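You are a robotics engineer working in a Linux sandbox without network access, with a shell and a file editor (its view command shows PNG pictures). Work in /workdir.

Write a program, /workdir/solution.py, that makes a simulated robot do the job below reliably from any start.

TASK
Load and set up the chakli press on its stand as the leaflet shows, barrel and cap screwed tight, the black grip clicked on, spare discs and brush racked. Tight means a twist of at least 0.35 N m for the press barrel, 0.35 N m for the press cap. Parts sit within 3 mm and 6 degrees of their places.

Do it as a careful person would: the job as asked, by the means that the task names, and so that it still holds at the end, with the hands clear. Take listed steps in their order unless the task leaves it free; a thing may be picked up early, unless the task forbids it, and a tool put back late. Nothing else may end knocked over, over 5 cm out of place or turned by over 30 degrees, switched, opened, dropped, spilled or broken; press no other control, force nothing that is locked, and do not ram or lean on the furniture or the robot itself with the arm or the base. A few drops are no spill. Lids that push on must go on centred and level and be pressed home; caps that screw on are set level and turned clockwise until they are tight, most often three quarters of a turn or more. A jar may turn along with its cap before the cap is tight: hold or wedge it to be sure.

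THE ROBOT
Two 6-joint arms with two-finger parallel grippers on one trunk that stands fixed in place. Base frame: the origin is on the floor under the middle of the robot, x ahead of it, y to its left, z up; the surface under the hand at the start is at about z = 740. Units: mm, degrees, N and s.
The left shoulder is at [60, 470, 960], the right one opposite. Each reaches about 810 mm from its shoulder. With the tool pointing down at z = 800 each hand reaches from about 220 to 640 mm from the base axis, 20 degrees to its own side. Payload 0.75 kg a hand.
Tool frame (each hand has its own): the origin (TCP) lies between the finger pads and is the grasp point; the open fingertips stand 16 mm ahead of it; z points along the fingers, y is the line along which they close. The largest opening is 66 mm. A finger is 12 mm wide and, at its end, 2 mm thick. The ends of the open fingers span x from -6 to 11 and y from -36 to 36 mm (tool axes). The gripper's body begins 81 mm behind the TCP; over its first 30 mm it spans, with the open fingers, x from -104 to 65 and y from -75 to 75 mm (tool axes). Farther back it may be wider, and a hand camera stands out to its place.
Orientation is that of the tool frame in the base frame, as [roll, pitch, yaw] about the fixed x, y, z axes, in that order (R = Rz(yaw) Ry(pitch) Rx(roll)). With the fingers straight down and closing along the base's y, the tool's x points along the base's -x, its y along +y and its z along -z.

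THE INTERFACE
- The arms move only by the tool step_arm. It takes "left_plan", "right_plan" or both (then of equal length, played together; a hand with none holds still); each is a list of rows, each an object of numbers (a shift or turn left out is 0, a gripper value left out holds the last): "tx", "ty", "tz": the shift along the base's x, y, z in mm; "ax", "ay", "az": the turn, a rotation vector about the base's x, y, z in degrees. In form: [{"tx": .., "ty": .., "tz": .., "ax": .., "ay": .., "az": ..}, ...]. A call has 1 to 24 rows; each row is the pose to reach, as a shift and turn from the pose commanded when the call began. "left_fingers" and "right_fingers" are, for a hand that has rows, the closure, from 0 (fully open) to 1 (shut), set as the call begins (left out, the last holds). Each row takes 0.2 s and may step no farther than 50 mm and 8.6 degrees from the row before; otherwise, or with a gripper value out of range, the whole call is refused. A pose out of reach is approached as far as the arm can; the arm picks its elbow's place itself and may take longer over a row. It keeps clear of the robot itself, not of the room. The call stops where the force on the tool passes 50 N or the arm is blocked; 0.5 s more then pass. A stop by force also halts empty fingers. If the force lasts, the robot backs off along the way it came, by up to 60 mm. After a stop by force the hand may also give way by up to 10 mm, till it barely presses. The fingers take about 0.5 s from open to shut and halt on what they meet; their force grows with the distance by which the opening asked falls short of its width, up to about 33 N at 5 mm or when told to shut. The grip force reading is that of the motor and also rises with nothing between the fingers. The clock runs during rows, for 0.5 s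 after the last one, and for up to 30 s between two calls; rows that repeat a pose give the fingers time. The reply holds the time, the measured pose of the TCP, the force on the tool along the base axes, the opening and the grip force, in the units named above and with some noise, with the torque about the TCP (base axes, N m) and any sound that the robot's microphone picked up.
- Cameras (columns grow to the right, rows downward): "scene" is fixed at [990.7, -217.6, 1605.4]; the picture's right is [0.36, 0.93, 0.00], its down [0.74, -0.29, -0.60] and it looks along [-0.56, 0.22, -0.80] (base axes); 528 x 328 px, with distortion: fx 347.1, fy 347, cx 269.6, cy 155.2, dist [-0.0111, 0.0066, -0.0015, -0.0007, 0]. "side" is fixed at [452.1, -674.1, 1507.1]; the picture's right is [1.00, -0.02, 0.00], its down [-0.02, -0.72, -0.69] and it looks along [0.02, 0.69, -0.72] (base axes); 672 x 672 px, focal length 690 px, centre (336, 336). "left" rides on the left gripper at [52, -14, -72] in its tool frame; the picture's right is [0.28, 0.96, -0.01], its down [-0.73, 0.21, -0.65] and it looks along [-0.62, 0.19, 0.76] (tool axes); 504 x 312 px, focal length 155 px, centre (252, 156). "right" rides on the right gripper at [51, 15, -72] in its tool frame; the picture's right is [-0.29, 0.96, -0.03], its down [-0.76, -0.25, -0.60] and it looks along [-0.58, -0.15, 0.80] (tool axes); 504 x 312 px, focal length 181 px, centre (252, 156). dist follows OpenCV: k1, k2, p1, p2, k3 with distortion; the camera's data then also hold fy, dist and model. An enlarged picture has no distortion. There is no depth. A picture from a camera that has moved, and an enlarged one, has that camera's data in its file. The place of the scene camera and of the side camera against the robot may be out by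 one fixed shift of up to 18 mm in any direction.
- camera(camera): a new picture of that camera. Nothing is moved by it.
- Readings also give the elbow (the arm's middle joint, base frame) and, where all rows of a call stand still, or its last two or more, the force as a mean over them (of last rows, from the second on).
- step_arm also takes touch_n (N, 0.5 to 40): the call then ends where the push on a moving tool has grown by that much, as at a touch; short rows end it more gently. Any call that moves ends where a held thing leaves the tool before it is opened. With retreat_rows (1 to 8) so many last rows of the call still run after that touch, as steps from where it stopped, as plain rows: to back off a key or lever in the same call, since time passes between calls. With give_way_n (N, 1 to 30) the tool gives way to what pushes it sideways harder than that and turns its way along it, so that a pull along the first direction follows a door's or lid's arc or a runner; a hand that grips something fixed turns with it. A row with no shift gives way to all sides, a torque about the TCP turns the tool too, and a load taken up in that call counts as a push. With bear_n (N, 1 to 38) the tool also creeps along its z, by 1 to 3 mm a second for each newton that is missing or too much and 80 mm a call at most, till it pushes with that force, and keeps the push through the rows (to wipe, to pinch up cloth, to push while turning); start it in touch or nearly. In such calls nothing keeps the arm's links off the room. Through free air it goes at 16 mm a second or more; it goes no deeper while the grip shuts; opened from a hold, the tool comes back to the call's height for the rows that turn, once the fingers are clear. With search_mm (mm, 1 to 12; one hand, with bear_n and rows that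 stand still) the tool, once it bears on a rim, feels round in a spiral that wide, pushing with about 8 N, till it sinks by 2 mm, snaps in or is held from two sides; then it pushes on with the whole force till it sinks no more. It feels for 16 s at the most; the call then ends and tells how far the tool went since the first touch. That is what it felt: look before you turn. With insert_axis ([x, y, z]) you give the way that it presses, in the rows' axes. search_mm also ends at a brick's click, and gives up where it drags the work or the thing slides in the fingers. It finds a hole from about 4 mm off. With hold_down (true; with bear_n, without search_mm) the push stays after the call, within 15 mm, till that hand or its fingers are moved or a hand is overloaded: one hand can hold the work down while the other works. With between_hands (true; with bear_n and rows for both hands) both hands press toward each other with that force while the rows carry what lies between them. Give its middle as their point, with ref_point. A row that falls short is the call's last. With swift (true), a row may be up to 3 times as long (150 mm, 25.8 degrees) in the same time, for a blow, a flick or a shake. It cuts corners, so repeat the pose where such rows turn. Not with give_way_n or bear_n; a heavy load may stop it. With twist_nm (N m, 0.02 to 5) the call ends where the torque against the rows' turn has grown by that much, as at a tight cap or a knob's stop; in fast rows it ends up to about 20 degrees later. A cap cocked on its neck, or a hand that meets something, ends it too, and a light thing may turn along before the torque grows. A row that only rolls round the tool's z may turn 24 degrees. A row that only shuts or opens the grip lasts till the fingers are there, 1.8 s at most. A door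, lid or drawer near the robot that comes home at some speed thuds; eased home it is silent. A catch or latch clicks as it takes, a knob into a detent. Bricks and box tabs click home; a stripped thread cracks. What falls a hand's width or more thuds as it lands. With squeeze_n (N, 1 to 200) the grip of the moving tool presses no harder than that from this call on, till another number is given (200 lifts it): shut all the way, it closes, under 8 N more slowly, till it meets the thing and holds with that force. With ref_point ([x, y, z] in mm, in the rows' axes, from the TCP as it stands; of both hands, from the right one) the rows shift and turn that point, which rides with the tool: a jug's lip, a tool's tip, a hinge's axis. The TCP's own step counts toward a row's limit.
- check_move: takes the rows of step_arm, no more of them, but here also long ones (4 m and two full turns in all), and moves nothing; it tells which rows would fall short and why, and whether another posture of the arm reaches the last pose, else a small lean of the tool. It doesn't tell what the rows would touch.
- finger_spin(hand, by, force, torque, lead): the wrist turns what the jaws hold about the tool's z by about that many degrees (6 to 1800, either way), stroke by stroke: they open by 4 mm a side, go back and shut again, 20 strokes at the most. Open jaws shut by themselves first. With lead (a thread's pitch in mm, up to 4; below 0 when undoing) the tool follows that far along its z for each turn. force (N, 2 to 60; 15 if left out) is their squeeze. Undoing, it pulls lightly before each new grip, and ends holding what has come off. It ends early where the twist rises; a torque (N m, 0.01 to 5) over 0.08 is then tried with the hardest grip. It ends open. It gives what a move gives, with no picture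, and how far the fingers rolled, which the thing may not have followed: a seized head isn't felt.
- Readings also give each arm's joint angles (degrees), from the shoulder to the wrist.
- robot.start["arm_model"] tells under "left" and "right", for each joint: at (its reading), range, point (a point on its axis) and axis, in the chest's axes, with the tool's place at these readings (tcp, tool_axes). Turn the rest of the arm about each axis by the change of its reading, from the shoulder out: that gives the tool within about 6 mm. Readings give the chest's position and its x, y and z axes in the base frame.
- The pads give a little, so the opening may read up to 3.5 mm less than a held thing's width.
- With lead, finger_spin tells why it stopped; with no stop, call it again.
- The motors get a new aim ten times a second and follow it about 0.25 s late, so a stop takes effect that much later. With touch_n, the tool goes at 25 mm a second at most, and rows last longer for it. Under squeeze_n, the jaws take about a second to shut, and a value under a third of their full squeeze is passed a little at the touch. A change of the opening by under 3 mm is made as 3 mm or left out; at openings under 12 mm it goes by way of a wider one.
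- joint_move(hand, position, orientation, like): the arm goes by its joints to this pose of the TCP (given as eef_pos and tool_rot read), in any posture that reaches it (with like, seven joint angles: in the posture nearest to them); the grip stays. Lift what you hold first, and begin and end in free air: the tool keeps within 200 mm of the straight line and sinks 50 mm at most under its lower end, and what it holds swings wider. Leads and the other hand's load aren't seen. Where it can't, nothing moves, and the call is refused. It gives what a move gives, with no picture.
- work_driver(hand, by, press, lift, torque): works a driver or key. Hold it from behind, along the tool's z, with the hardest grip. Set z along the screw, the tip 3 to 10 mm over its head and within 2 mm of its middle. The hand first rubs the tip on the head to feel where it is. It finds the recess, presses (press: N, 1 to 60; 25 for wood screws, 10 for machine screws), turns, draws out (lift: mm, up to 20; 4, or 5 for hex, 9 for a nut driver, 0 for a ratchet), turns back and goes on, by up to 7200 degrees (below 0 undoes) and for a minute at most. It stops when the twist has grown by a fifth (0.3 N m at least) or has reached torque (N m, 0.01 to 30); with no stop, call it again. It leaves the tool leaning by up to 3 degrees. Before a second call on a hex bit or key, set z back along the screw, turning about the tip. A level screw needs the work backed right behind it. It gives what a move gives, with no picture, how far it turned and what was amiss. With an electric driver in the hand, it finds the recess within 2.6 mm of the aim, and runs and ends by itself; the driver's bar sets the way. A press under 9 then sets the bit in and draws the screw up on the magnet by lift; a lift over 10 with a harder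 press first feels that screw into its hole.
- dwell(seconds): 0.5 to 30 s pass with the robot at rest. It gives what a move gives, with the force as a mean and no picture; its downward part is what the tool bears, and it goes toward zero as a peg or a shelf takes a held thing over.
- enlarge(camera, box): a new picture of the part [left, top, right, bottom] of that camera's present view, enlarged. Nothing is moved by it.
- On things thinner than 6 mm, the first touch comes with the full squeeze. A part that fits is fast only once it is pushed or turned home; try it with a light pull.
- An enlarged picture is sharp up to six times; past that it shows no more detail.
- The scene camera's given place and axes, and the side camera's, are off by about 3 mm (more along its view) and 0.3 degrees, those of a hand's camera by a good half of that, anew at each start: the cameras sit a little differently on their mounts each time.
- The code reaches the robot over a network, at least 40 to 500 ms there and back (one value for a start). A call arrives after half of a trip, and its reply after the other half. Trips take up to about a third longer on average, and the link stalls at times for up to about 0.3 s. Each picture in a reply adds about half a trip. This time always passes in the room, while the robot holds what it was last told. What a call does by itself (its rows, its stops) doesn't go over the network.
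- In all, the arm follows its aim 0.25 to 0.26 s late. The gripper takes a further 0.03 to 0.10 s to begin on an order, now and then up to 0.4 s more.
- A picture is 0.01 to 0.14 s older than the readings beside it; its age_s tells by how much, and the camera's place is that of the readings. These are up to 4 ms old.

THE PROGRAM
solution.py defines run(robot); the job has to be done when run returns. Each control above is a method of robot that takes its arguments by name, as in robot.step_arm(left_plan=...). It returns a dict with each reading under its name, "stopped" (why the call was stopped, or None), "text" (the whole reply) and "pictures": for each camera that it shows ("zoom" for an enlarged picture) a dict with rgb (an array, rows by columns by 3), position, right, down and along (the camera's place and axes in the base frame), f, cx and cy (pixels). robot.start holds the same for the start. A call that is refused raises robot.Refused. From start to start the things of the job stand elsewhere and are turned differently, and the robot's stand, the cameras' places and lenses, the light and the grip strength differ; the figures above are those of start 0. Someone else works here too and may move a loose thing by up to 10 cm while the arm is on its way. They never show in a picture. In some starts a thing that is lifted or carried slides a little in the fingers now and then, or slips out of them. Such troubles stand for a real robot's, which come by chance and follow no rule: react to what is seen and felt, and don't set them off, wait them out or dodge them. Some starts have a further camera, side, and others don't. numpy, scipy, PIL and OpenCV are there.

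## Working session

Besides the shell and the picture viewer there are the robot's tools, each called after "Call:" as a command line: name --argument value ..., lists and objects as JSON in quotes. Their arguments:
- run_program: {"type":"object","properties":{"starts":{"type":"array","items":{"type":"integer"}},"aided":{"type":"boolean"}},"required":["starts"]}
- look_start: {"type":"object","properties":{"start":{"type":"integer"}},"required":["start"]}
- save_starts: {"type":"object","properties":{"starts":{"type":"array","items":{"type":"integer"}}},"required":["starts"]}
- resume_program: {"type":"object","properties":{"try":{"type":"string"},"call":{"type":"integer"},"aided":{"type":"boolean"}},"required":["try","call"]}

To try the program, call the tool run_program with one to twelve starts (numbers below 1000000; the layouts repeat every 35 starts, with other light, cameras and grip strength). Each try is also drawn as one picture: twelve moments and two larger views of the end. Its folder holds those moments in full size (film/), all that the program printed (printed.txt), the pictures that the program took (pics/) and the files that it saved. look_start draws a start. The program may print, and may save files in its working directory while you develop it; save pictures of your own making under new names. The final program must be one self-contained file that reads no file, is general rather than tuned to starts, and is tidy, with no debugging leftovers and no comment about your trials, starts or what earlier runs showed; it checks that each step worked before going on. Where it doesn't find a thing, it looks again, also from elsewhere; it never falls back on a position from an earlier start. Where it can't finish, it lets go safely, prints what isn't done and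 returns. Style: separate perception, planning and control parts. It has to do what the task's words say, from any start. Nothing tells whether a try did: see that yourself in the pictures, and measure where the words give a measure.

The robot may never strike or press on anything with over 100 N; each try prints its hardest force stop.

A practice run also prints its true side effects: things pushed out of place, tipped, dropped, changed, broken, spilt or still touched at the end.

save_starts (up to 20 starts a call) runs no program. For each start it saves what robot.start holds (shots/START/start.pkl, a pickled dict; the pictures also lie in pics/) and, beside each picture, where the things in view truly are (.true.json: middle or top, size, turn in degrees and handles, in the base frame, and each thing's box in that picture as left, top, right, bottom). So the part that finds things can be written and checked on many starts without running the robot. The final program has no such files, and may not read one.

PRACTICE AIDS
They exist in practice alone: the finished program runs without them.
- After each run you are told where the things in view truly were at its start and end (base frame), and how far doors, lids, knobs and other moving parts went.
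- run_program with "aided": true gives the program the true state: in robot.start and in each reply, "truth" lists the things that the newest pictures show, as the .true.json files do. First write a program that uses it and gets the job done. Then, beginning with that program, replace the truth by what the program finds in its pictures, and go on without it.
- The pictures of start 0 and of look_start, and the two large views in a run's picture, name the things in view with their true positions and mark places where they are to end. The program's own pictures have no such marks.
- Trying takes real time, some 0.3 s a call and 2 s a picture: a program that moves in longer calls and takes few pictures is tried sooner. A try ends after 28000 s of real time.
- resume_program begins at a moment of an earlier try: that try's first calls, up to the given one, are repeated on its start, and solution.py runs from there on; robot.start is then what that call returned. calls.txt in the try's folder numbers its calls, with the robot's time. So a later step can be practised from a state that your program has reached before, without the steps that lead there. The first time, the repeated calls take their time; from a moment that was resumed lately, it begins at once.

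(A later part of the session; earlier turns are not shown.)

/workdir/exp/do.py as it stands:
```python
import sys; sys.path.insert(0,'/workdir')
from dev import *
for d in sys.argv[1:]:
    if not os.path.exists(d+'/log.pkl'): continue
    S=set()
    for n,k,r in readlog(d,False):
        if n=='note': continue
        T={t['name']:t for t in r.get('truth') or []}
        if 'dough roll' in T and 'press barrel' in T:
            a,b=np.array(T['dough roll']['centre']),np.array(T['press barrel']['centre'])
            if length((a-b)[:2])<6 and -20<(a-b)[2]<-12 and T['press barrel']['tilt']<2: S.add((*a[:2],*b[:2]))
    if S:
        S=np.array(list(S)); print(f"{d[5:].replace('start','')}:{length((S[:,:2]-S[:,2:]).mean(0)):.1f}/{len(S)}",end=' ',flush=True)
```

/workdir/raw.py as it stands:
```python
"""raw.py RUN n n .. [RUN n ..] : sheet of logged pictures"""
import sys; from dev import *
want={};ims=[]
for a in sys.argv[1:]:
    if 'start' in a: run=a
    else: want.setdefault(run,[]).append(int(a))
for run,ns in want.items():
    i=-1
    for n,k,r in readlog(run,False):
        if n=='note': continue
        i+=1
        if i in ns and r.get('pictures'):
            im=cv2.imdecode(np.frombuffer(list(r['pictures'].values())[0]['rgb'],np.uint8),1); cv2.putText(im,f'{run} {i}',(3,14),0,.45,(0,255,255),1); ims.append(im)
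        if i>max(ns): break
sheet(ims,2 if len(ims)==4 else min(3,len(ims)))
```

Call:
run_program --starts '[225,228,235,236,237,238,239,240,241,242,243,244]' --aided true

```text
start 225: the program ran to its end; ended at 1753 s after 931 calls; force stops 0; side effects: none; picture: runs/058_start225/film.png
truly, at the start (base frame, mm): press stand middle [555.0, -114.0, 756.0], turned -1.0 degrees; steel press disc middle [427.0, -414.0, 767.0], turned 97.0 degrees; steel press disc middle [476.0, -394.0, 768.0], turned 98.0 degrees; steel press disc middle [507.0, -390.0, 768.0], turned 98.0 degrees; steel press disc middle [537.0, -386.0, 768.0], turned 98.0 degrees; steel press disc middle [568.0, -381.0, 768.0], turned 98.0 degrees; steel press disc middle [618.0, -360.0, 767.0], turned 103.0 degrees; six sided press ring middle [583.0, 154.0, 754.0], turned -3.0 degrees; brass star disc middle [394.0, -310.0, 755.0], turned 107.0 degrees; dough roll middle [382.0, 313.0, 774.0], turned 62.0 degrees; press plunger middle [650.0, 292.0, 777.0], turned 4.0 degrees; steel wing grip middle [379.0, 200.0, 756.0], turned 114.0 degrees; blue disc brush middle [570.0, -284.0, 788.0], turned -69.0 degrees; press barrel middle [574.0, 313.0, 772.0], turned 93.0 degrees; press cap middle [568.0, 18.0, 746.0], turned -82.0 degrees; black palm grip middle [472.0, -303.0, 758.0], turned 108.0 degrees
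truly, at the end (base frame, mm): press stand middle [434.0, -62.0, 756.0], turned -10.0 degrees; steel press disc middle [371.0, -3.0, 768.0], turned 80.0 degrees; steel press disc middle [400.0, -8.0, 768.0], turned 80.0 degrees; steel press disc middle [427.0, -13.0, 768.0], turned 80.0 degrees; steel press disc middle [457.0, -16.0, 768.0], turned 80.0 degrees; steel press disc middle [485.0, -22.0, 767.0], turned 79.0 degrees; steel press disc middle [513.0, -27.0, 768.0], turned 79.0 degrees; six sided press ring middle [428.0, -93.0, 761.0], turned -72.0 degrees; brass star disc middle [428.0, -93.0, 759.0], turned 124.0 degrees; dough roll middle [429.0, -91.0, 790.0], turned -126.0 degrees; press plunger middle [429.0, -92.0, 866.0], turned -64.0 degrees; steel wing grip middle [428.0, -93.0, 836.0], turned -8.0 degrees; blue disc brush middle [505.0, -130.0, 803.0], turned 30.0 degrees; press barrel middle [428.0, -93.0, 806.0], turned 154.0 degrees; press cap middle [428.0, -93.0, 854.0], turned 85.0 degrees; black palm grip middle [429.0, -93.0, 911.0], turned 105.0 degrees

start 228: the program ran to its end; ended at 1552 s after 904 calls; force stops 0; side effects: none; picture: runs/058_start228/film.png
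truly, at the start (base frame, mm): press stand middle [479.0, 46.0, 771.0], turned 160.0 degrees; steel press disc middle [455.0, -244.0, 782.0], turned 90.0 degrees; steel press disc middle [486.0, -244.0, 782.0], turned 90.0 degrees; steel press disc middle [517.0, -245.0, 782.0], turned 90.0 degrees; steel press disc middle [548.0, -245.0, 782.0], turned 90.0 degrees; steel press disc middle [579.0, -245.0, 782.0], turned 90.0 degrees; steel press disc middle [610.0, -245.0, 782.0], turned 90.0 degrees; six sided press ring middle [582.0, 254.0, 768.0], turned -97.0 degrees; brass star disc middle [411.0, -152.0, 770.0], turned 123.0 degrees; dough roll middle [470.0, 299.0, 788.0], turned -138.0 degrees; press plunger middle [365.0, 411.0, 804.0], turned 107.0 degrees; steel wing grip middle [376.0, 308.0, 769.0], turned 109.0 degrees; blue disc brush middle [588.0, -175.0, 803.0], turned -15.0 degrees; press barrel middle [579.0, 421.0, 786.0], turned 176.0 degrees; press cap middle [479.0, 206.0, 773.0], turned -130.0 degrees; black palm grip middle [514.0, -144.0, 773.0], turned 108.0 degrees
truly, at the end (base frame, mm): press stand middle [427.0, 53.0, 771.0], turned 162.0 degrees; steel press disc middle [481.0, -16.0, 783.0], turned 72.0 degrees; steel press disc middle [454.0, -5.0, 782.0], turned 72.0 degrees; steel press disc middle [426.0, 2.0, 782.0], turned 72.0 degrees; steel press disc middle [397.0, 11.0, 782.0], turned 72.0 degrees; steel press disc middle [370.0, 20.0, 783.0], turned 72.0 degrees; steel press disc middle [343.0, 29.0, 782.0], turned -108.0 degrees; six sided press ring middle [437.0, 82.0, 776.0], turned 160.0 degrees; brass star disc middle [436.0, 82.0, 774.0], turned 56.0 degrees; dough roll middle [436.0, 82.0, 805.0],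 turned -129.0 degrees; press plunger middle [437.0, 82.0, 881.0], turned 117.0 degrees; steel wing grip middle [436.0, 83.0, 851.0], turned 163.0 degrees; blue disc brush middle [365.0, 130.0, 818.0], turned 35.0 degrees; press barrel middle [437.0, 82.0, 821.0], turned -62.0 degrees; press cap middle [437.0, 82.0, 869.0], turned 96.0 degrees; black palm grip middle [437.0, 82.0, 926.0], turned 170.0 degrees

start 235: the program ran to its end; ended at 1512 s after 865 calls; force stops 0; side effects: none; picture: runs/058_start235/film.png
truly, at the start (base frame, mm): press stand middle [559.0, -128.0, 756.0], turned -92.0 degrees; steel press disc middle [436.0, -409.0, 767.0], turned 81.0 degrees; steel press disc middle [466.0, -414.0, 767.0], turned 81.0 degrees; steel press disc middle [496.0, -419.0, 767.0], turned 81.0 degrees; steel press disc middle [526.0, -424.0, 767.0], turned 81.0 degrees; steel press disc middle [556.0, -429.0, 767.0], turned 81.0 degrees; steel press disc middle [586.0, -434.0, 767.0], turned 81.0 degrees; six sided press ring middle [608.0, 156.0, 754.0], turned 104.0 degrees; brass star disc middle [414.0, -305.0, 755.0], turned 67.0 degrees; dough roll middle [499.0, 172.0, 774.0], turned 97.0 degrees; press plunger middle [431.0, 280.0, 789.0], turned -68.0 degrees; steel wing grip middle [412.0, 163.0, 756.0], turned 111.0 degrees; blue disc brush middle [582.0, -362.0, 788.0], turned -90.0 degrees; press barrel middle [598.0, 280.0, 772.0], turned 14.0 degrees; press cap middle [524.0, 113.0, 759.0], turned -68.0 degrees; black palm grip middle [392.0, -148.0, 746.0], turned 146.0 degrees
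truly, at the end (base frame, mm): press stand middle [429.0, -89.0, 756.0], turned -84.0 degrees; steel press disc middle [469.0, -13.0, 767.0], turned -174.0 degrees; steel press disc middle [473.0, -41.0, 767.0], turned -174.0 degrees; steel press disc middle [476.0, -70.0, 767.0], turned -174.0 degrees; steel press disc middle [476.0, -98.0, 767.0], turned -174.0 degrees; steel press disc middle [481.0, -127.0, 767.0], turned 6.0 degrees; steel press disc middle [483.0, -155.0, 767.0], turned 5.0 degrees; six sided press ring middle [399.0, -92.0, 761.0], turned 94.0 degrees; brass star disc middle [399.0, -92.0, 759.0], turned 80.0 degrees; dough roll middle [398.0, -92.0, 790.0], turned 21.0 degrees; press plunger middle [399.0, -92.0, 864.0], turned 136.0 degrees; steel wing grip middle [398.0, -92.0, 834.0], turned -83.0 degrees; blue disc brush middle [384.0, -175.0, 802.0], turned -62.0 degrees; press barrel middle [399.0, -92.0, 805.0], turned -54.0 degrees; press cap middle [399.0, -92.0, 852.0], turned 174.0 degrees; black palm grip middle [399.0, -92.0, 908.0], turned 153.0 degrees

start 236: the program ran to its end; ended at 575 s after 333 calls; force stops 0; side effects: none; picture: runs/058_start236/film.png
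truly, at the start (base frame, mm): press stand middle [420.0, 21.0, 757.0], turned -92.0 degrees; steel press disc middle [389.0, -266.0, 769.0], turned 83.0 degrees; steel press disc middle [419.0, -270.0, 769.0], turned 83.0 degrees; steel press disc middle [449.0, -274.0, 769.0], turned 83.0 degrees; steel press disc middle [480.0, -277.0, 769.0], turned 83.0 degrees; steel press disc middle [510.0, -281.0, 769.0], turned 83.0 degrees; steel press disc middle [541.0, -284.0, 769.0], turned 83.0 degrees; six sided press ring middle [505.0, 178.0, 756.0], turned -21.0 degrees; brass star disc middle [356.0, -164.0, 757.0], turned 87.0 degrees; dough roll middle [486.0, 237.0, 776.0], turned 87.0 degrees; press plunger middle [333.0, 166.0, 791.0], turned -86.0 degrees; steel wing grip middle [322.0, 274.0, 758.0], turned 90.0 degrees; blue disc brush middle [516.0, -179.0, 790.0], turned 100.0 degrees; press barrel middle [371.0, 411.0, 767.0], turned 5.0 degrees; press cap middle [395.0, 196.0, 761.0], turned 78.0 degrees; black palm grip middle [450.0, -183.0, 760.0], turned 151.0 degrees
truly, at the end (base frame, mm): press stand middle [323.0, 17.0, 757.0], turned -95.0 degrees; steel press disc middle [377.0, 83.0, 769.0], turned 175.0 degrees; steel press disc middle [373.0, 56.0, 769.0], turned -5.0 degrees; steel press disc middle [449.0, -274.0, 769.0], turned 83.0 degrees; steel press disc middle [372.0, 26.0, 769.0], turned 175.0 degrees; steel press disc middle [367.0, -1.0, 769.0], turned 175.0 degrees; steel press disc middle [365.0, -30.0, 769.0], turned 175.0 degrees; six sided press ring middle [505.0, 178.0, 756.0], turned -21.0 degrees; brass star disc middle [356.0, -164.0, 757.0], turned 87.0 degrees; dough roll middle [486.0, 237.0, 776.0],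 turned 87.0 degrees; press plunger middle [333.0, 166.0, 791.0], turned -86.0 degrees; steel wing grip middle [322.0, 274.0, 758.0], turned 90.0 degrees; blue disc brush middle [516.0, -179.0, 790.0], turned 100.0 degrees; press barrel middle [371.0, 411.0, 767.0], turned 5.0 degrees; press cap middle [395.0, 196.0, 761.0], turned 78.0 degrees; black palm grip middle [450.0, -183.0, 760.0], turned 151.0 degrees
Stopped, because the spare disc cannot be reached. Not done: spare disc, ring, star disc, barrel, dough, plunger, wing grip, cap, black grip, brush.

start 237: the program ran to its end; ended at 1352 s after 787 calls; force stops 0; side effects: none; picture: runs/058_start237/film.png
truly, at the start (base frame, mm): press stand middle [405.0, -21.0, 758.0], turned 176.0 degrees; steel press disc middle [393.0, -313.0, 769.0], turned 86.0 degrees; steel press disc middle [422.0, -315.0, 769.0], turned 86.0 degrees; steel press disc middle [450.0, -317.0, 769.0], turned 86.0 degrees; steel press disc middle [478.0, -318.0, 769.0], turned 86.0 degrees; steel press disc middle [506.0, -320.0, 769.0], turned 86.0 degrees; steel press disc middle [534.0, -322.0, 769.0], turned 86.0 degrees; six sided press ring middle [513.0, 197.0, 756.0], turned -5.0 degrees; brass star disc middle [358.0, -224.0, 757.0], turned -76.0 degrees; dough roll middle [391.0, 328.0, 775.0], turned 161.0 degrees; press plunger middle [315.0, 354.0, 789.0], turned 18.0 degrees; steel wing grip middle [325.0, 257.0, 758.0], turned 76.0 degrees; blue disc brush middle [517.0, -251.0, 788.0], turned 15.0 degrees; press barrel middle [522.0, 285.0, 773.0], turned 81.0 degrees; press cap middle [441.0, 163.0, 761.0], turned -3.0 degrees; black palm grip middle [456.0, -217.0, 760.0],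 turned 165.0 degrees
truly, at the end (base frame, mm): press stand middle [356.0, -88.0, 758.0], turned 176.0 degrees; steel press disc middle [419.0, -136.0, 769.0], turned 86.0 degrees; steel press disc middle [393.0, -135.0, 769.0], turned 86.0 degrees; steel press disc middle [366.0, -132.0, 769.0], turned 86.0 degrees; steel press disc middle [340.0, -131.0, 769.0], turned 86.0 degrees; steel press disc middle [314.0, -128.0, 769.0], turned 86.0 degrees; steel press disc middle [287.0, -127.0, 769.0], turned 86.0 degrees; six sided press ring middle [358.0, -60.0, 763.0], turned -6.0 degrees; brass star disc middle [359.0, -60.0, 761.0], turned -56.0 degrees; dough roll middle [358.0, -57.0, 789.0], turned -98.0 degrees; press plunger middle [359.0, -61.0, 858.0], turned 132.0 degrees; steel wing grip middle [359.0, -60.0, 831.0], turned 174.0 degrees; blue disc brush middle [285.0, -34.0, 801.0], turned 141.0 degrees; press barrel middle [358.0, -60.0, 803.0], turned 147.0 degrees; press cap middle [358.0, -60.0, 847.0], turned 171.0 degrees; black palm grip middle [358.0, -61.0, 899.0], turned -149.0 degrees

start 238: the program ran to its end; ended at 1778 s after 845 calls; force stops 0; side effects: none; picture: runs/058_start238/film.png
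truly, at the start (base frame, mm): press stand middle [411.0, -86.0, 767.0], turned 55.0 degrees; steel press disc middle [373.0, -373.0, 778.0], turned 89.0 degrees; steel press disc middle [423.0, -384.0, 778.0], turned 92.0 degrees; steel press disc middle [452.0, -383.0, 778.0], turned 92.0 degrees; steel press disc middle [481.0, -382.0, 778.0], turned 92.0 degrees; steel press disc middle [510.0, -381.0, 778.0], turned 92.0 degrees; steel press disc middle [539.0, -380.0, 778.0], turned 92.0 degrees; six sided press ring middle [541.0, 122.0, 765.0], turned 143.0 degrees; brass star disc middle [352.0, -293.0, 766.0], turned 70.0 degrees; dough roll middle [465.0, 193.0, 785.0], turned -87.0 degrees; press plunger middle [357.0, 322.0, 787.0], turned 17.0 degrees; steel wing grip middle [340.0, 184.0, 767.0], turned 96.0 degrees; blue disc brush middle [497.0, -294.0, 797.0], turned -108.0 degrees; press barrel middle [575.0, 317.0, 778.0], turned 61.0 degrees; press cap middle [442.0, 112.0, 770.0], turned 59.0 degrees; black palm grip middle [447.0, -294.0, 769.0], turned -95.0 degrees
truly, at the end (base frame, mm): press stand middle [369.0, -64.0, 767.0], turned 56.0 degrees; steel press disc middle [296.0, -96.0, 778.0], turned 146.0 degrees; steel press disc middle [310.0, -74.0, 778.0], turned 146.0 degrees; steel press disc middle [325.0, -51.0, 778.0], turned 146.0 degrees; steel press disc middle [340.0, -28.0, 778.0], turned 146.0 degrees; steel press disc middle [356.0, -6.0, 778.0], turned 146.0 degrees; steel press disc middle [370.0, 17.0, 778.0], turned 146.0 degrees; six sided press ring middle [393.0, -81.0, 772.0], turned 174.0 degrees; brass star disc middle [392.0, -81.0, 770.0], turned 123.0 degrees; dough roll middle [393.0, -79.0, 799.0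], turned 168.0 degrees; press plunger middle [394.0, -81.0, 870.0], turned -168.0 degrees; steel wing grip middle [392.0, -80.0, 842.0], turned -125.0 degrees; blue disc brush middle [454.0, -28.0, 811.0], turned -112.0 degrees; press barrel middle [393.0, -81.0, 814.0], turned -15.0 degrees; press cap middle [393.0, -81.0, 858.0], turned -89.0 degrees; black palm grip middle [394.0, -81.0, 912.0], turned -50.0 degrees

start 239: the program ran to its end; ended at 1612 s after 862 calls; force stops 0; side effects: none; picture: runs/058_start239/film.png
truly, at the start (base frame, mm): press stand middle [404.0, 16.0, 766.0], turned 32.0 degrees; steel press disc middle [368.0, -339.0, 777.0], turned 79.0 degrees; steel press disc middle [395.0, -345.0, 777.0], turned 78.0 degrees; steel press disc middle [423.0, -351.0, 777.0], turned 78.0 degrees; steel press disc middle [451.0, -357.0, 777.0], turned 78.0 degrees; steel press disc middle [479.0, -363.0, 777.0], turned 78.0 degrees; steel press disc middle [507.0, -368.0, 777.0], turned 78.0 degrees; six sided press ring middle [546.0, 175.0, 764.0], turned -47.0 degrees; brass star disc middle [352.0, -247.0, 765.0], turned -95.0 degrees; dough roll middle [511.0, 360.0, 783.0], turned 85.0 degrees; press plunger middle [564.0, 256.0, 797.0], turned 77.0 degrees; steel wing grip middle [392.0, 273.0, 766.0], turned -122.0 degrees; blue disc brush middle [516.0, -256.0, 796.0], turned 31.0 degrees; press barrel middle [448.0, 396.0, 776.0], turned 78.0 degrees; press cap middle [458.0, 188.0, 769.0], turned 2.0 degrees; black palm grip middle [407.0, -259.0, 768.0], turned 47.0 degrees
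truly, at the end (base frame, mm): press stand middle [391.0, -27.0, 766.0], turned 27.0 degrees; steel press disc middle [313.0, -19.0, 777.0], turned 117.0 degrees; steel press disc middle [336.0, -7.0, 777.0], turned 117.0 degrees; steel press disc middle [360.0, 5.0, 777.0], turned 116.0 degrees; steel press disc middle [383.0, 17.0, 777.0], turned 117.0 degrees; steel press disc middle [407.0, 30.0, 777.0], turned 116.0 degrees; steel press disc middle [431.0, 41.0, 777.0], turned 117.0 degrees; six sided press ring middle [404.0, -53.0, 771.0], turned -95.0 degrees; brass star disc middle [404.0, -53.0, 769.0], turned -35.0 degrees; dough roll middle [404.0, -51.0, 798.0], turned -87.0 degrees; press plunger middle [404.0, -53.0, 867.0], turned 12.0 degrees; steel wing grip middle [404.0, -52.0, 839.0], turned 26.0 degrees; blue disc brush middle [480.0, -37.0, 809.0], turned -144.0 degrees; press barrel middle [404.0, -53.0, 812.0], turned 114.0 degrees; press cap middle [404.0, -53.0, 855.0], turned 123.0 degrees; black palm grip middle [404.0, -53.0, 908.0], turned 103.0 degrees

start 240: the program ran to its end; ended at 1676 s after 893 calls; force stops 0; side effects: none; picture: runs/058_start240/film.png
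truly, at the start (base frame, mm): press stand middle [420.0, 96.0, 763.0], turned -137.0 degrees; steel press disc middle [389.0, -230.0, 773.0], turned 86.0 degrees; steel press disc middle [417.0, -232.0, 773.0], turned 86.0 degrees; steel press disc middle [445.0, -234.0, 773.0], turned 86.0 degrees; steel press disc middle [473.0, -236.0, 773.0], turned 86.0 degrees; steel press disc middle [500.0, -238.0, 773.0], turned 86.0 degrees; steel press disc middle [528.0, -240.0, 773.0], turned 86.0 degrees; six sided press ring middle [520.0, 267.0, 761.0], turned -40.0 degrees; brass star disc middle [355.0, -145.0, 762.0], turned -87.0 degrees; dough roll middle [566.0, 482.0, 768.0], turned -178.0 degrees; press plunger middle [474.0, 440.0, 794.0], turned -48.0 degrees; steel wing grip middle [345.0, 353.0, 763.0], turned 115.0 degrees; blue disc brush middle [508.0, -132.0, 792.0], turned -66.0 degrees; press barrel middle [518.0, 371.0, 777.0], turned 109.0 degrees; press cap middle [422.0, 257.0, 766.0], turned -171.0 degrees; black palm grip middle [444.0, -118.0, 765.0], turned 116.0 degrees
truly, at the end (base frame, mm): press stand middle [371.0, 51.0, 763.0], turned -132.0 degrees; steel press disc middle [446.0, 71.0, 774.0], turned 139.0 degrees; steel press disc middle [429.0, 51.0, 774.0], turned 138.0 degrees; steel press disc middle [412.0, 32.0, 774.0], turned 139.0 degrees; steel press disc middle [394.0, 13.0, 774.0], turned 138.0 degrees; steel press disc middle [377.0, -6.0, 774.0], turned 139.0 degrees; steel press disc middle [359.0, -25.0, 774.0], turned 138.0 degrees; six sided press ring middle [350.0, 70.0, 767.0], turned -13.0 degrees; brass star disc middle [348.0, 70.0, 766.0], turned 131.0 degrees; dough roll middle [350.0, 69.0,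 794.0], turned 137.0 degrees; press plunger middle [350.0, 70.0, 862.0], turned -107.0 degrees; steel wing grip middle [349.0, 70.0, 835.0], turned 48.0 degrees; blue disc brush middle [285.0, 28.0, 805.0], turned -87.0 degrees; press barrel middle [350.0, 70.0, 808.0], turned 3.0 degrees; press cap middle [350.0, 70.0, 850.0], turned 100.0 degrees; black palm grip middle [350.0, 70.0, 902.0], turned 175.0 degrees

start 241: the program ran to its end; ended at 1605 s after 871 calls; force stops 0; side effects: none; picture: runs/058_start241/film.png
truly, at the start (base frame, mm): press stand middle [424.0, -123.0, 762.0], turned -2.0 degrees; steel press disc middle [348.0, -374.0, 774.0], turned 87.0 degrees; steel press disc middle [379.0, -375.0, 774.0], turned 87.0 degrees; steel press disc middle [410.0, -377.0, 774.0], turned 87.0 degrees; steel press disc middle [442.0, -378.0, 774.0], turned 87.0 degrees; steel press disc middle [473.0, -380.0, 774.0], turned 88.0 degrees; steel press disc middle [504.0, -382.0, 774.0], turned 87.0 degrees; six sided press ring middle [516.0, 102.0, 759.0], turned -133.0 degrees; brass star disc middle [312.0, -281.0, 761.0], turned -87.0 degrees; dough roll middle [309.0, 71.0, 780.0], turned -135.0 degrees; press plunger middle [399.0, 271.0, 795.0], turned -149.0 degrees; steel wing grip middle [329.0, 185.0, 760.0], turned -97.0 degrees; blue disc brush middle [493.0, -285.0, 795.0], turned -134.0 degrees; press barrel middle [515.0, 275.0, 777.0], turned -14.0 degrees; press cap middle [423.0, 103.0, 764.0], turned 91.0 degrees; black palm grip middle [424.0, -269.0, 765.0], turned -144.0 degrees
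truly, at the end (base frame, mm): press stand middle [369.0, -55.0, 762.0], turned -13.0 degrees; steel press disc middle [309.0, 7.0, 774.0], turned 77.0 degrees; steel press disc middle [337.0, 1.0, 774.0], turned 77.0 degrees; steel press disc middle [366.0, -4.0, 774.0], turned 77.0 degrees; steel press disc middle [394.0, -12.0, 774.0], turned 77.0 degrees; steel press disc middle [423.0, -17.0, 774.0], turned 77.0 degrees; steel press disc middle [451.0, -25.0, 774.0], turned 77.0 degrees; six sided press ring middle [362.0, -85.0, 767.0], turned 105.0 degrees; brass star disc middle [362.0, -85.0, 766.0], turned -74.0 degrees; dough roll middle [364.0, -85.0, 797.0], turned -139.0 degrees; press plunger middle [363.0, -85.0, 873.0], turned -115.0 degrees; steel wing grip middle [363.0, -86.0, 843.0], turned 171.0 degrees; blue disc brush middle [438.0, -126.0, 809.0], turned -33.0 degrees; press barrel middle [362.0, -85.0, 812.0], turned 157.0 degrees; press cap middle [363.0, -85.0, 860.0], turned -131.0 degrees; black palm grip middle [363.0, -85.0, 918.0], turned -137.0 degrees

start 242: the program ran to its end; ended at 1531 s after 840 calls; force stops 0; side effects: none; picture: runs/058_start242/film.png
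truly, at the start (base frame, mm): press stand middle [455.0, 1.0, 760.0], turned -97.0 degrees; steel press disc middle [319.0, -315.0, 772.0], turned 79.0 degrees; steel press disc middle [373.0, -326.0, 772.0], turned 87.0 degrees; steel press disc middle [405.0, -327.0, 772.0], turned 87.0 degrees; steel press disc middle [437.0, -329.0, 772.0], turned 87.0 degrees; steel press disc middle [468.0, -330.0, 772.0], turned 87.0 degrees; steel press disc middle [500.0, -332.0, 772.0], turned 87.0 degrees; six sided press ring middle [539.0, 158.0, 757.0], turned -15.0 degrees; brass star disc middle [301.0, -221.0, 759.0], turned -90.0 degrees; dough roll middle [418.0, 318.0, 778.0], turned 36.0 degrees; press plunger middle [432.0, 382.0, 794.0], turned 146.0 degrees; steel wing grip middle [335.0, 271.0, 755.0], turned 56.0 degrees; blue disc brush middle [478.0, -214.0, 794.0], turned 144.0 degrees; press barrel middle [516.0, 341.0, 776.0], turned 7.0 degrees; press cap middle [414.0, 199.0, 762.0], turned 98.0 degrees; black palm grip middle [412.0, -214.0, 763.0], turned -67.0 degrees
truly, at the end (base frame, mm): press stand middle [339.0, -29.0, 760.0], turned -103.0 degrees; steel press disc middle [404.0, 32.0, 772.0], turned 167.0 degrees; steel press disc middle [398.0, 2.0, 772.0], turned 167.0 degrees; steel press disc middle [389.0, -25.0, 772.0], turned 167.0 degrees; steel press disc middle [385.0, -55.0, 772.0], turned 167.0 degrees; steel press disc middle [378.0, -84.0, 772.0], turned 167.0 degrees; steel press disc middle [369.0, -112.0, 772.0], turned 167.0 degrees; six sided press ring middle [308.0, -22.0, 766.0], turned 15.0 degrees; brass star disc middle [308.0, -22.0, 764.0], turned -88.0 degrees; dough roll middle [308.0, -21.0, 796.0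], turned 31.0 degrees; press plunger middle [309.0, -23.0, 873.0], turned 132.0 degrees; steel wing grip middle [308.0, -22.0, 842.0], turned -103.0 degrees; blue disc brush middle [266.0, -99.0, 808.0], turned 171.0 degrees; press barrel middle [308.0, -22.0, 811.0], turned -18.0 degrees; press cap middle [308.0, -22.0, 860.0], turned 3.0 degrees; black palm grip middle [309.0, -23.0, 919.0], turned -57.0 degrees

start 243: the program ran to its end; ended at 1560 s after 832 calls; force stops 0; side effects: none; picture: runs/058_start243/film.png
truly, at the start (base frame, mm): press stand middle [377.0, 43.0, 761.0], turned -4.0 degrees; steel press disc middle [384.0, -268.0, 773.0], turned 95.0 degrees; steel press disc middle [414.0, -265.0, 773.0], turned 95.0 degrees; steel press disc middle [444.0, -262.0, 773.0], turned 95.0 degrees; steel press disc middle [474.0, -260.0, 773.0], turned 95.0 degrees; steel press disc middle [504.0, -257.0, 773.0], turned 95.0 degrees; steel press disc middle [534.0, -254.0, 773.0], turned 95.0 degrees; six sided press ring middle [544.0, 175.0, 760.0], turned 4.0 degrees; brass star disc middle [333.0, -175.0, 760.0], turned -81.0 degrees; dough roll middle [278.0, 199.0, 767.0], turned -64.0 degrees; press plunger middle [540.0, 261.0, 795.0], turned 124.0 degrees; steel wing grip middle [362.0, 322.0, 762.0], turned 72.0 degrees; blue disc brush middle [494.0, -176.0, 793.0], turned -129.0 degrees; press barrel middle [587.0, 401.0, 774.0], turned 79.0 degrees; press cap middle [451.0, 236.0, 765.0], turned 81.0 degrees; black palm grip middle [415.0, -193.0, 764.0], turned -125.0 degrees
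truly, at the end (base frame, mm): press stand middle [362.0, 4.0, 761.0], turned -7.0 degrees; steel press disc middle [298.0, 59.0, 773.0], turned 83.0 degrees; steel press disc middle [326.0, 56.0, 773.0], turned 83.0 degrees; steel press disc middle [354.0, 51.0, 773.0], turned 82.0 degrees; steel press disc middle [382.0, 49.0, 773.0], turned 83.0 degrees; steel press disc middle [410.0, 46.0, 773.0], turned 83.0 degrees; steel press disc middle [438.0, 40.0, 773.0], turned 82.0 degrees; six sided press ring middle [358.0, -26.0, 766.0], turned -129.0 degrees; brass star disc middle [356.0, -26.0, 764.0], turned -83.0 degrees; dough roll middle [357.0, -26.0, 795.0], turned 23.0 degrees; press plunger middle [358.0, -27.0, 868.0], turned 105.0 degrees; steel wing grip middle [358.0, -27.0, 839.0], turned 174.0 degrees; blue disc brush middle [435.0, -59.0, 807.0], turned -36.0 degrees; press barrel middle [358.0, -26.0, 810.0], turned 39.0 degrees; press cap middle [358.0, -26.0, 856.0], turned -28.0 degrees; black palm grip middle [358.0, -27.0, 912.0], turned -131.0 degrees

start 244: the program ran to its end; ended at 1477 s after 815 calls; force stops 0; side effects: none; picture: runs/058_start244/film.png
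truly, at the start (base frame, mm): press stand middle [516.0, 6.0, 772.0], turned -2.0 degrees; steel press disc middle [393.0, -342.0, 784.0], turned 93.0 degrees; steel press disc middle [424.0, -340.0, 784.0], turned 93.0 degrees; steel press disc middle [455.0, -338.0, 784.0], turned 93.0 degrees; steel press disc middle [486.0, -337.0, 784.0], turned 93.0 degrees; steel press disc middle [517.0, -335.0, 784.0], turned 93.0 degrees; steel press disc middle [548.0, -333.0, 784.0], turned 93.0 degrees; six sided press ring middle [574.0, 155.0, 769.0], turned -166.0 degrees; brass star disc middle [350.0, -244.0, 771.0], turned -82.0 degrees; dough roll middle [571.0, 272.0, 790.0], turned -41.0 degrees; press plunger middle [550.0, 331.0, 806.0], turned -65.0 degrees; steel wing grip middle [392.0, 257.0, 771.0], turned 81.0 degrees; blue disc brush middle [510.0, -228.0, 804.0], turned 33.0 degrees; press barrel middle [395.0, 145.0, 788.0], turned 177.0 degrees; press cap middle [488.0, 169.0, 775.0], turned -54.0 degrees; black palm grip middle [418.0, -122.0, 762.0], turned -177.0 degrees
truly, at the end (base frame, mm): press stand middle [388.0, -8.0, 772.0], turned -7.0 degrees; steel press disc middle [322.0, 47.0, 783.0], turned 83.0 degrees; steel press disc middle [351.0, 45.0, 784.0], turned 83.0 degrees; steel press disc middle [379.0, 42.0, 784.0], turned 83.0 degrees; steel press disc middle [407.0, 38.0, 784.0], turned 83.0 degrees; steel press disc middle [436.0, 34.0, 784.0], turned 83.0 degrees; steel press disc middle [465.0, 30.0, 784.0], turned 83.0 degrees; six sided press ring middle [384.0, -39.0, 777.0], turned 112.0 degrees; brass star disc middle [384.0, -39.0, 775.0], turned -72.0 degrees; dough roll middle [384.0, -38.0, 806.0], turned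 -128.0 degrees; press plunger middle [384.0, -39.0, 882.0], turned -83.0 degrees; steel wing grip middle [385.0, -39.0, 852.0], turned -8.0 degrees; blue disc brush middle [464.0, -71.0, 819.0], turned 106.0 degrees; press barrel middle [384.0, -39.0, 822.0], turned 118.0 degrees; press cap middle [384.0, -39.0, 869.0], turned -77.0 degrees; black palm grip middle [384.0, -39.0, 927.0], turned -152.0 degrees
```

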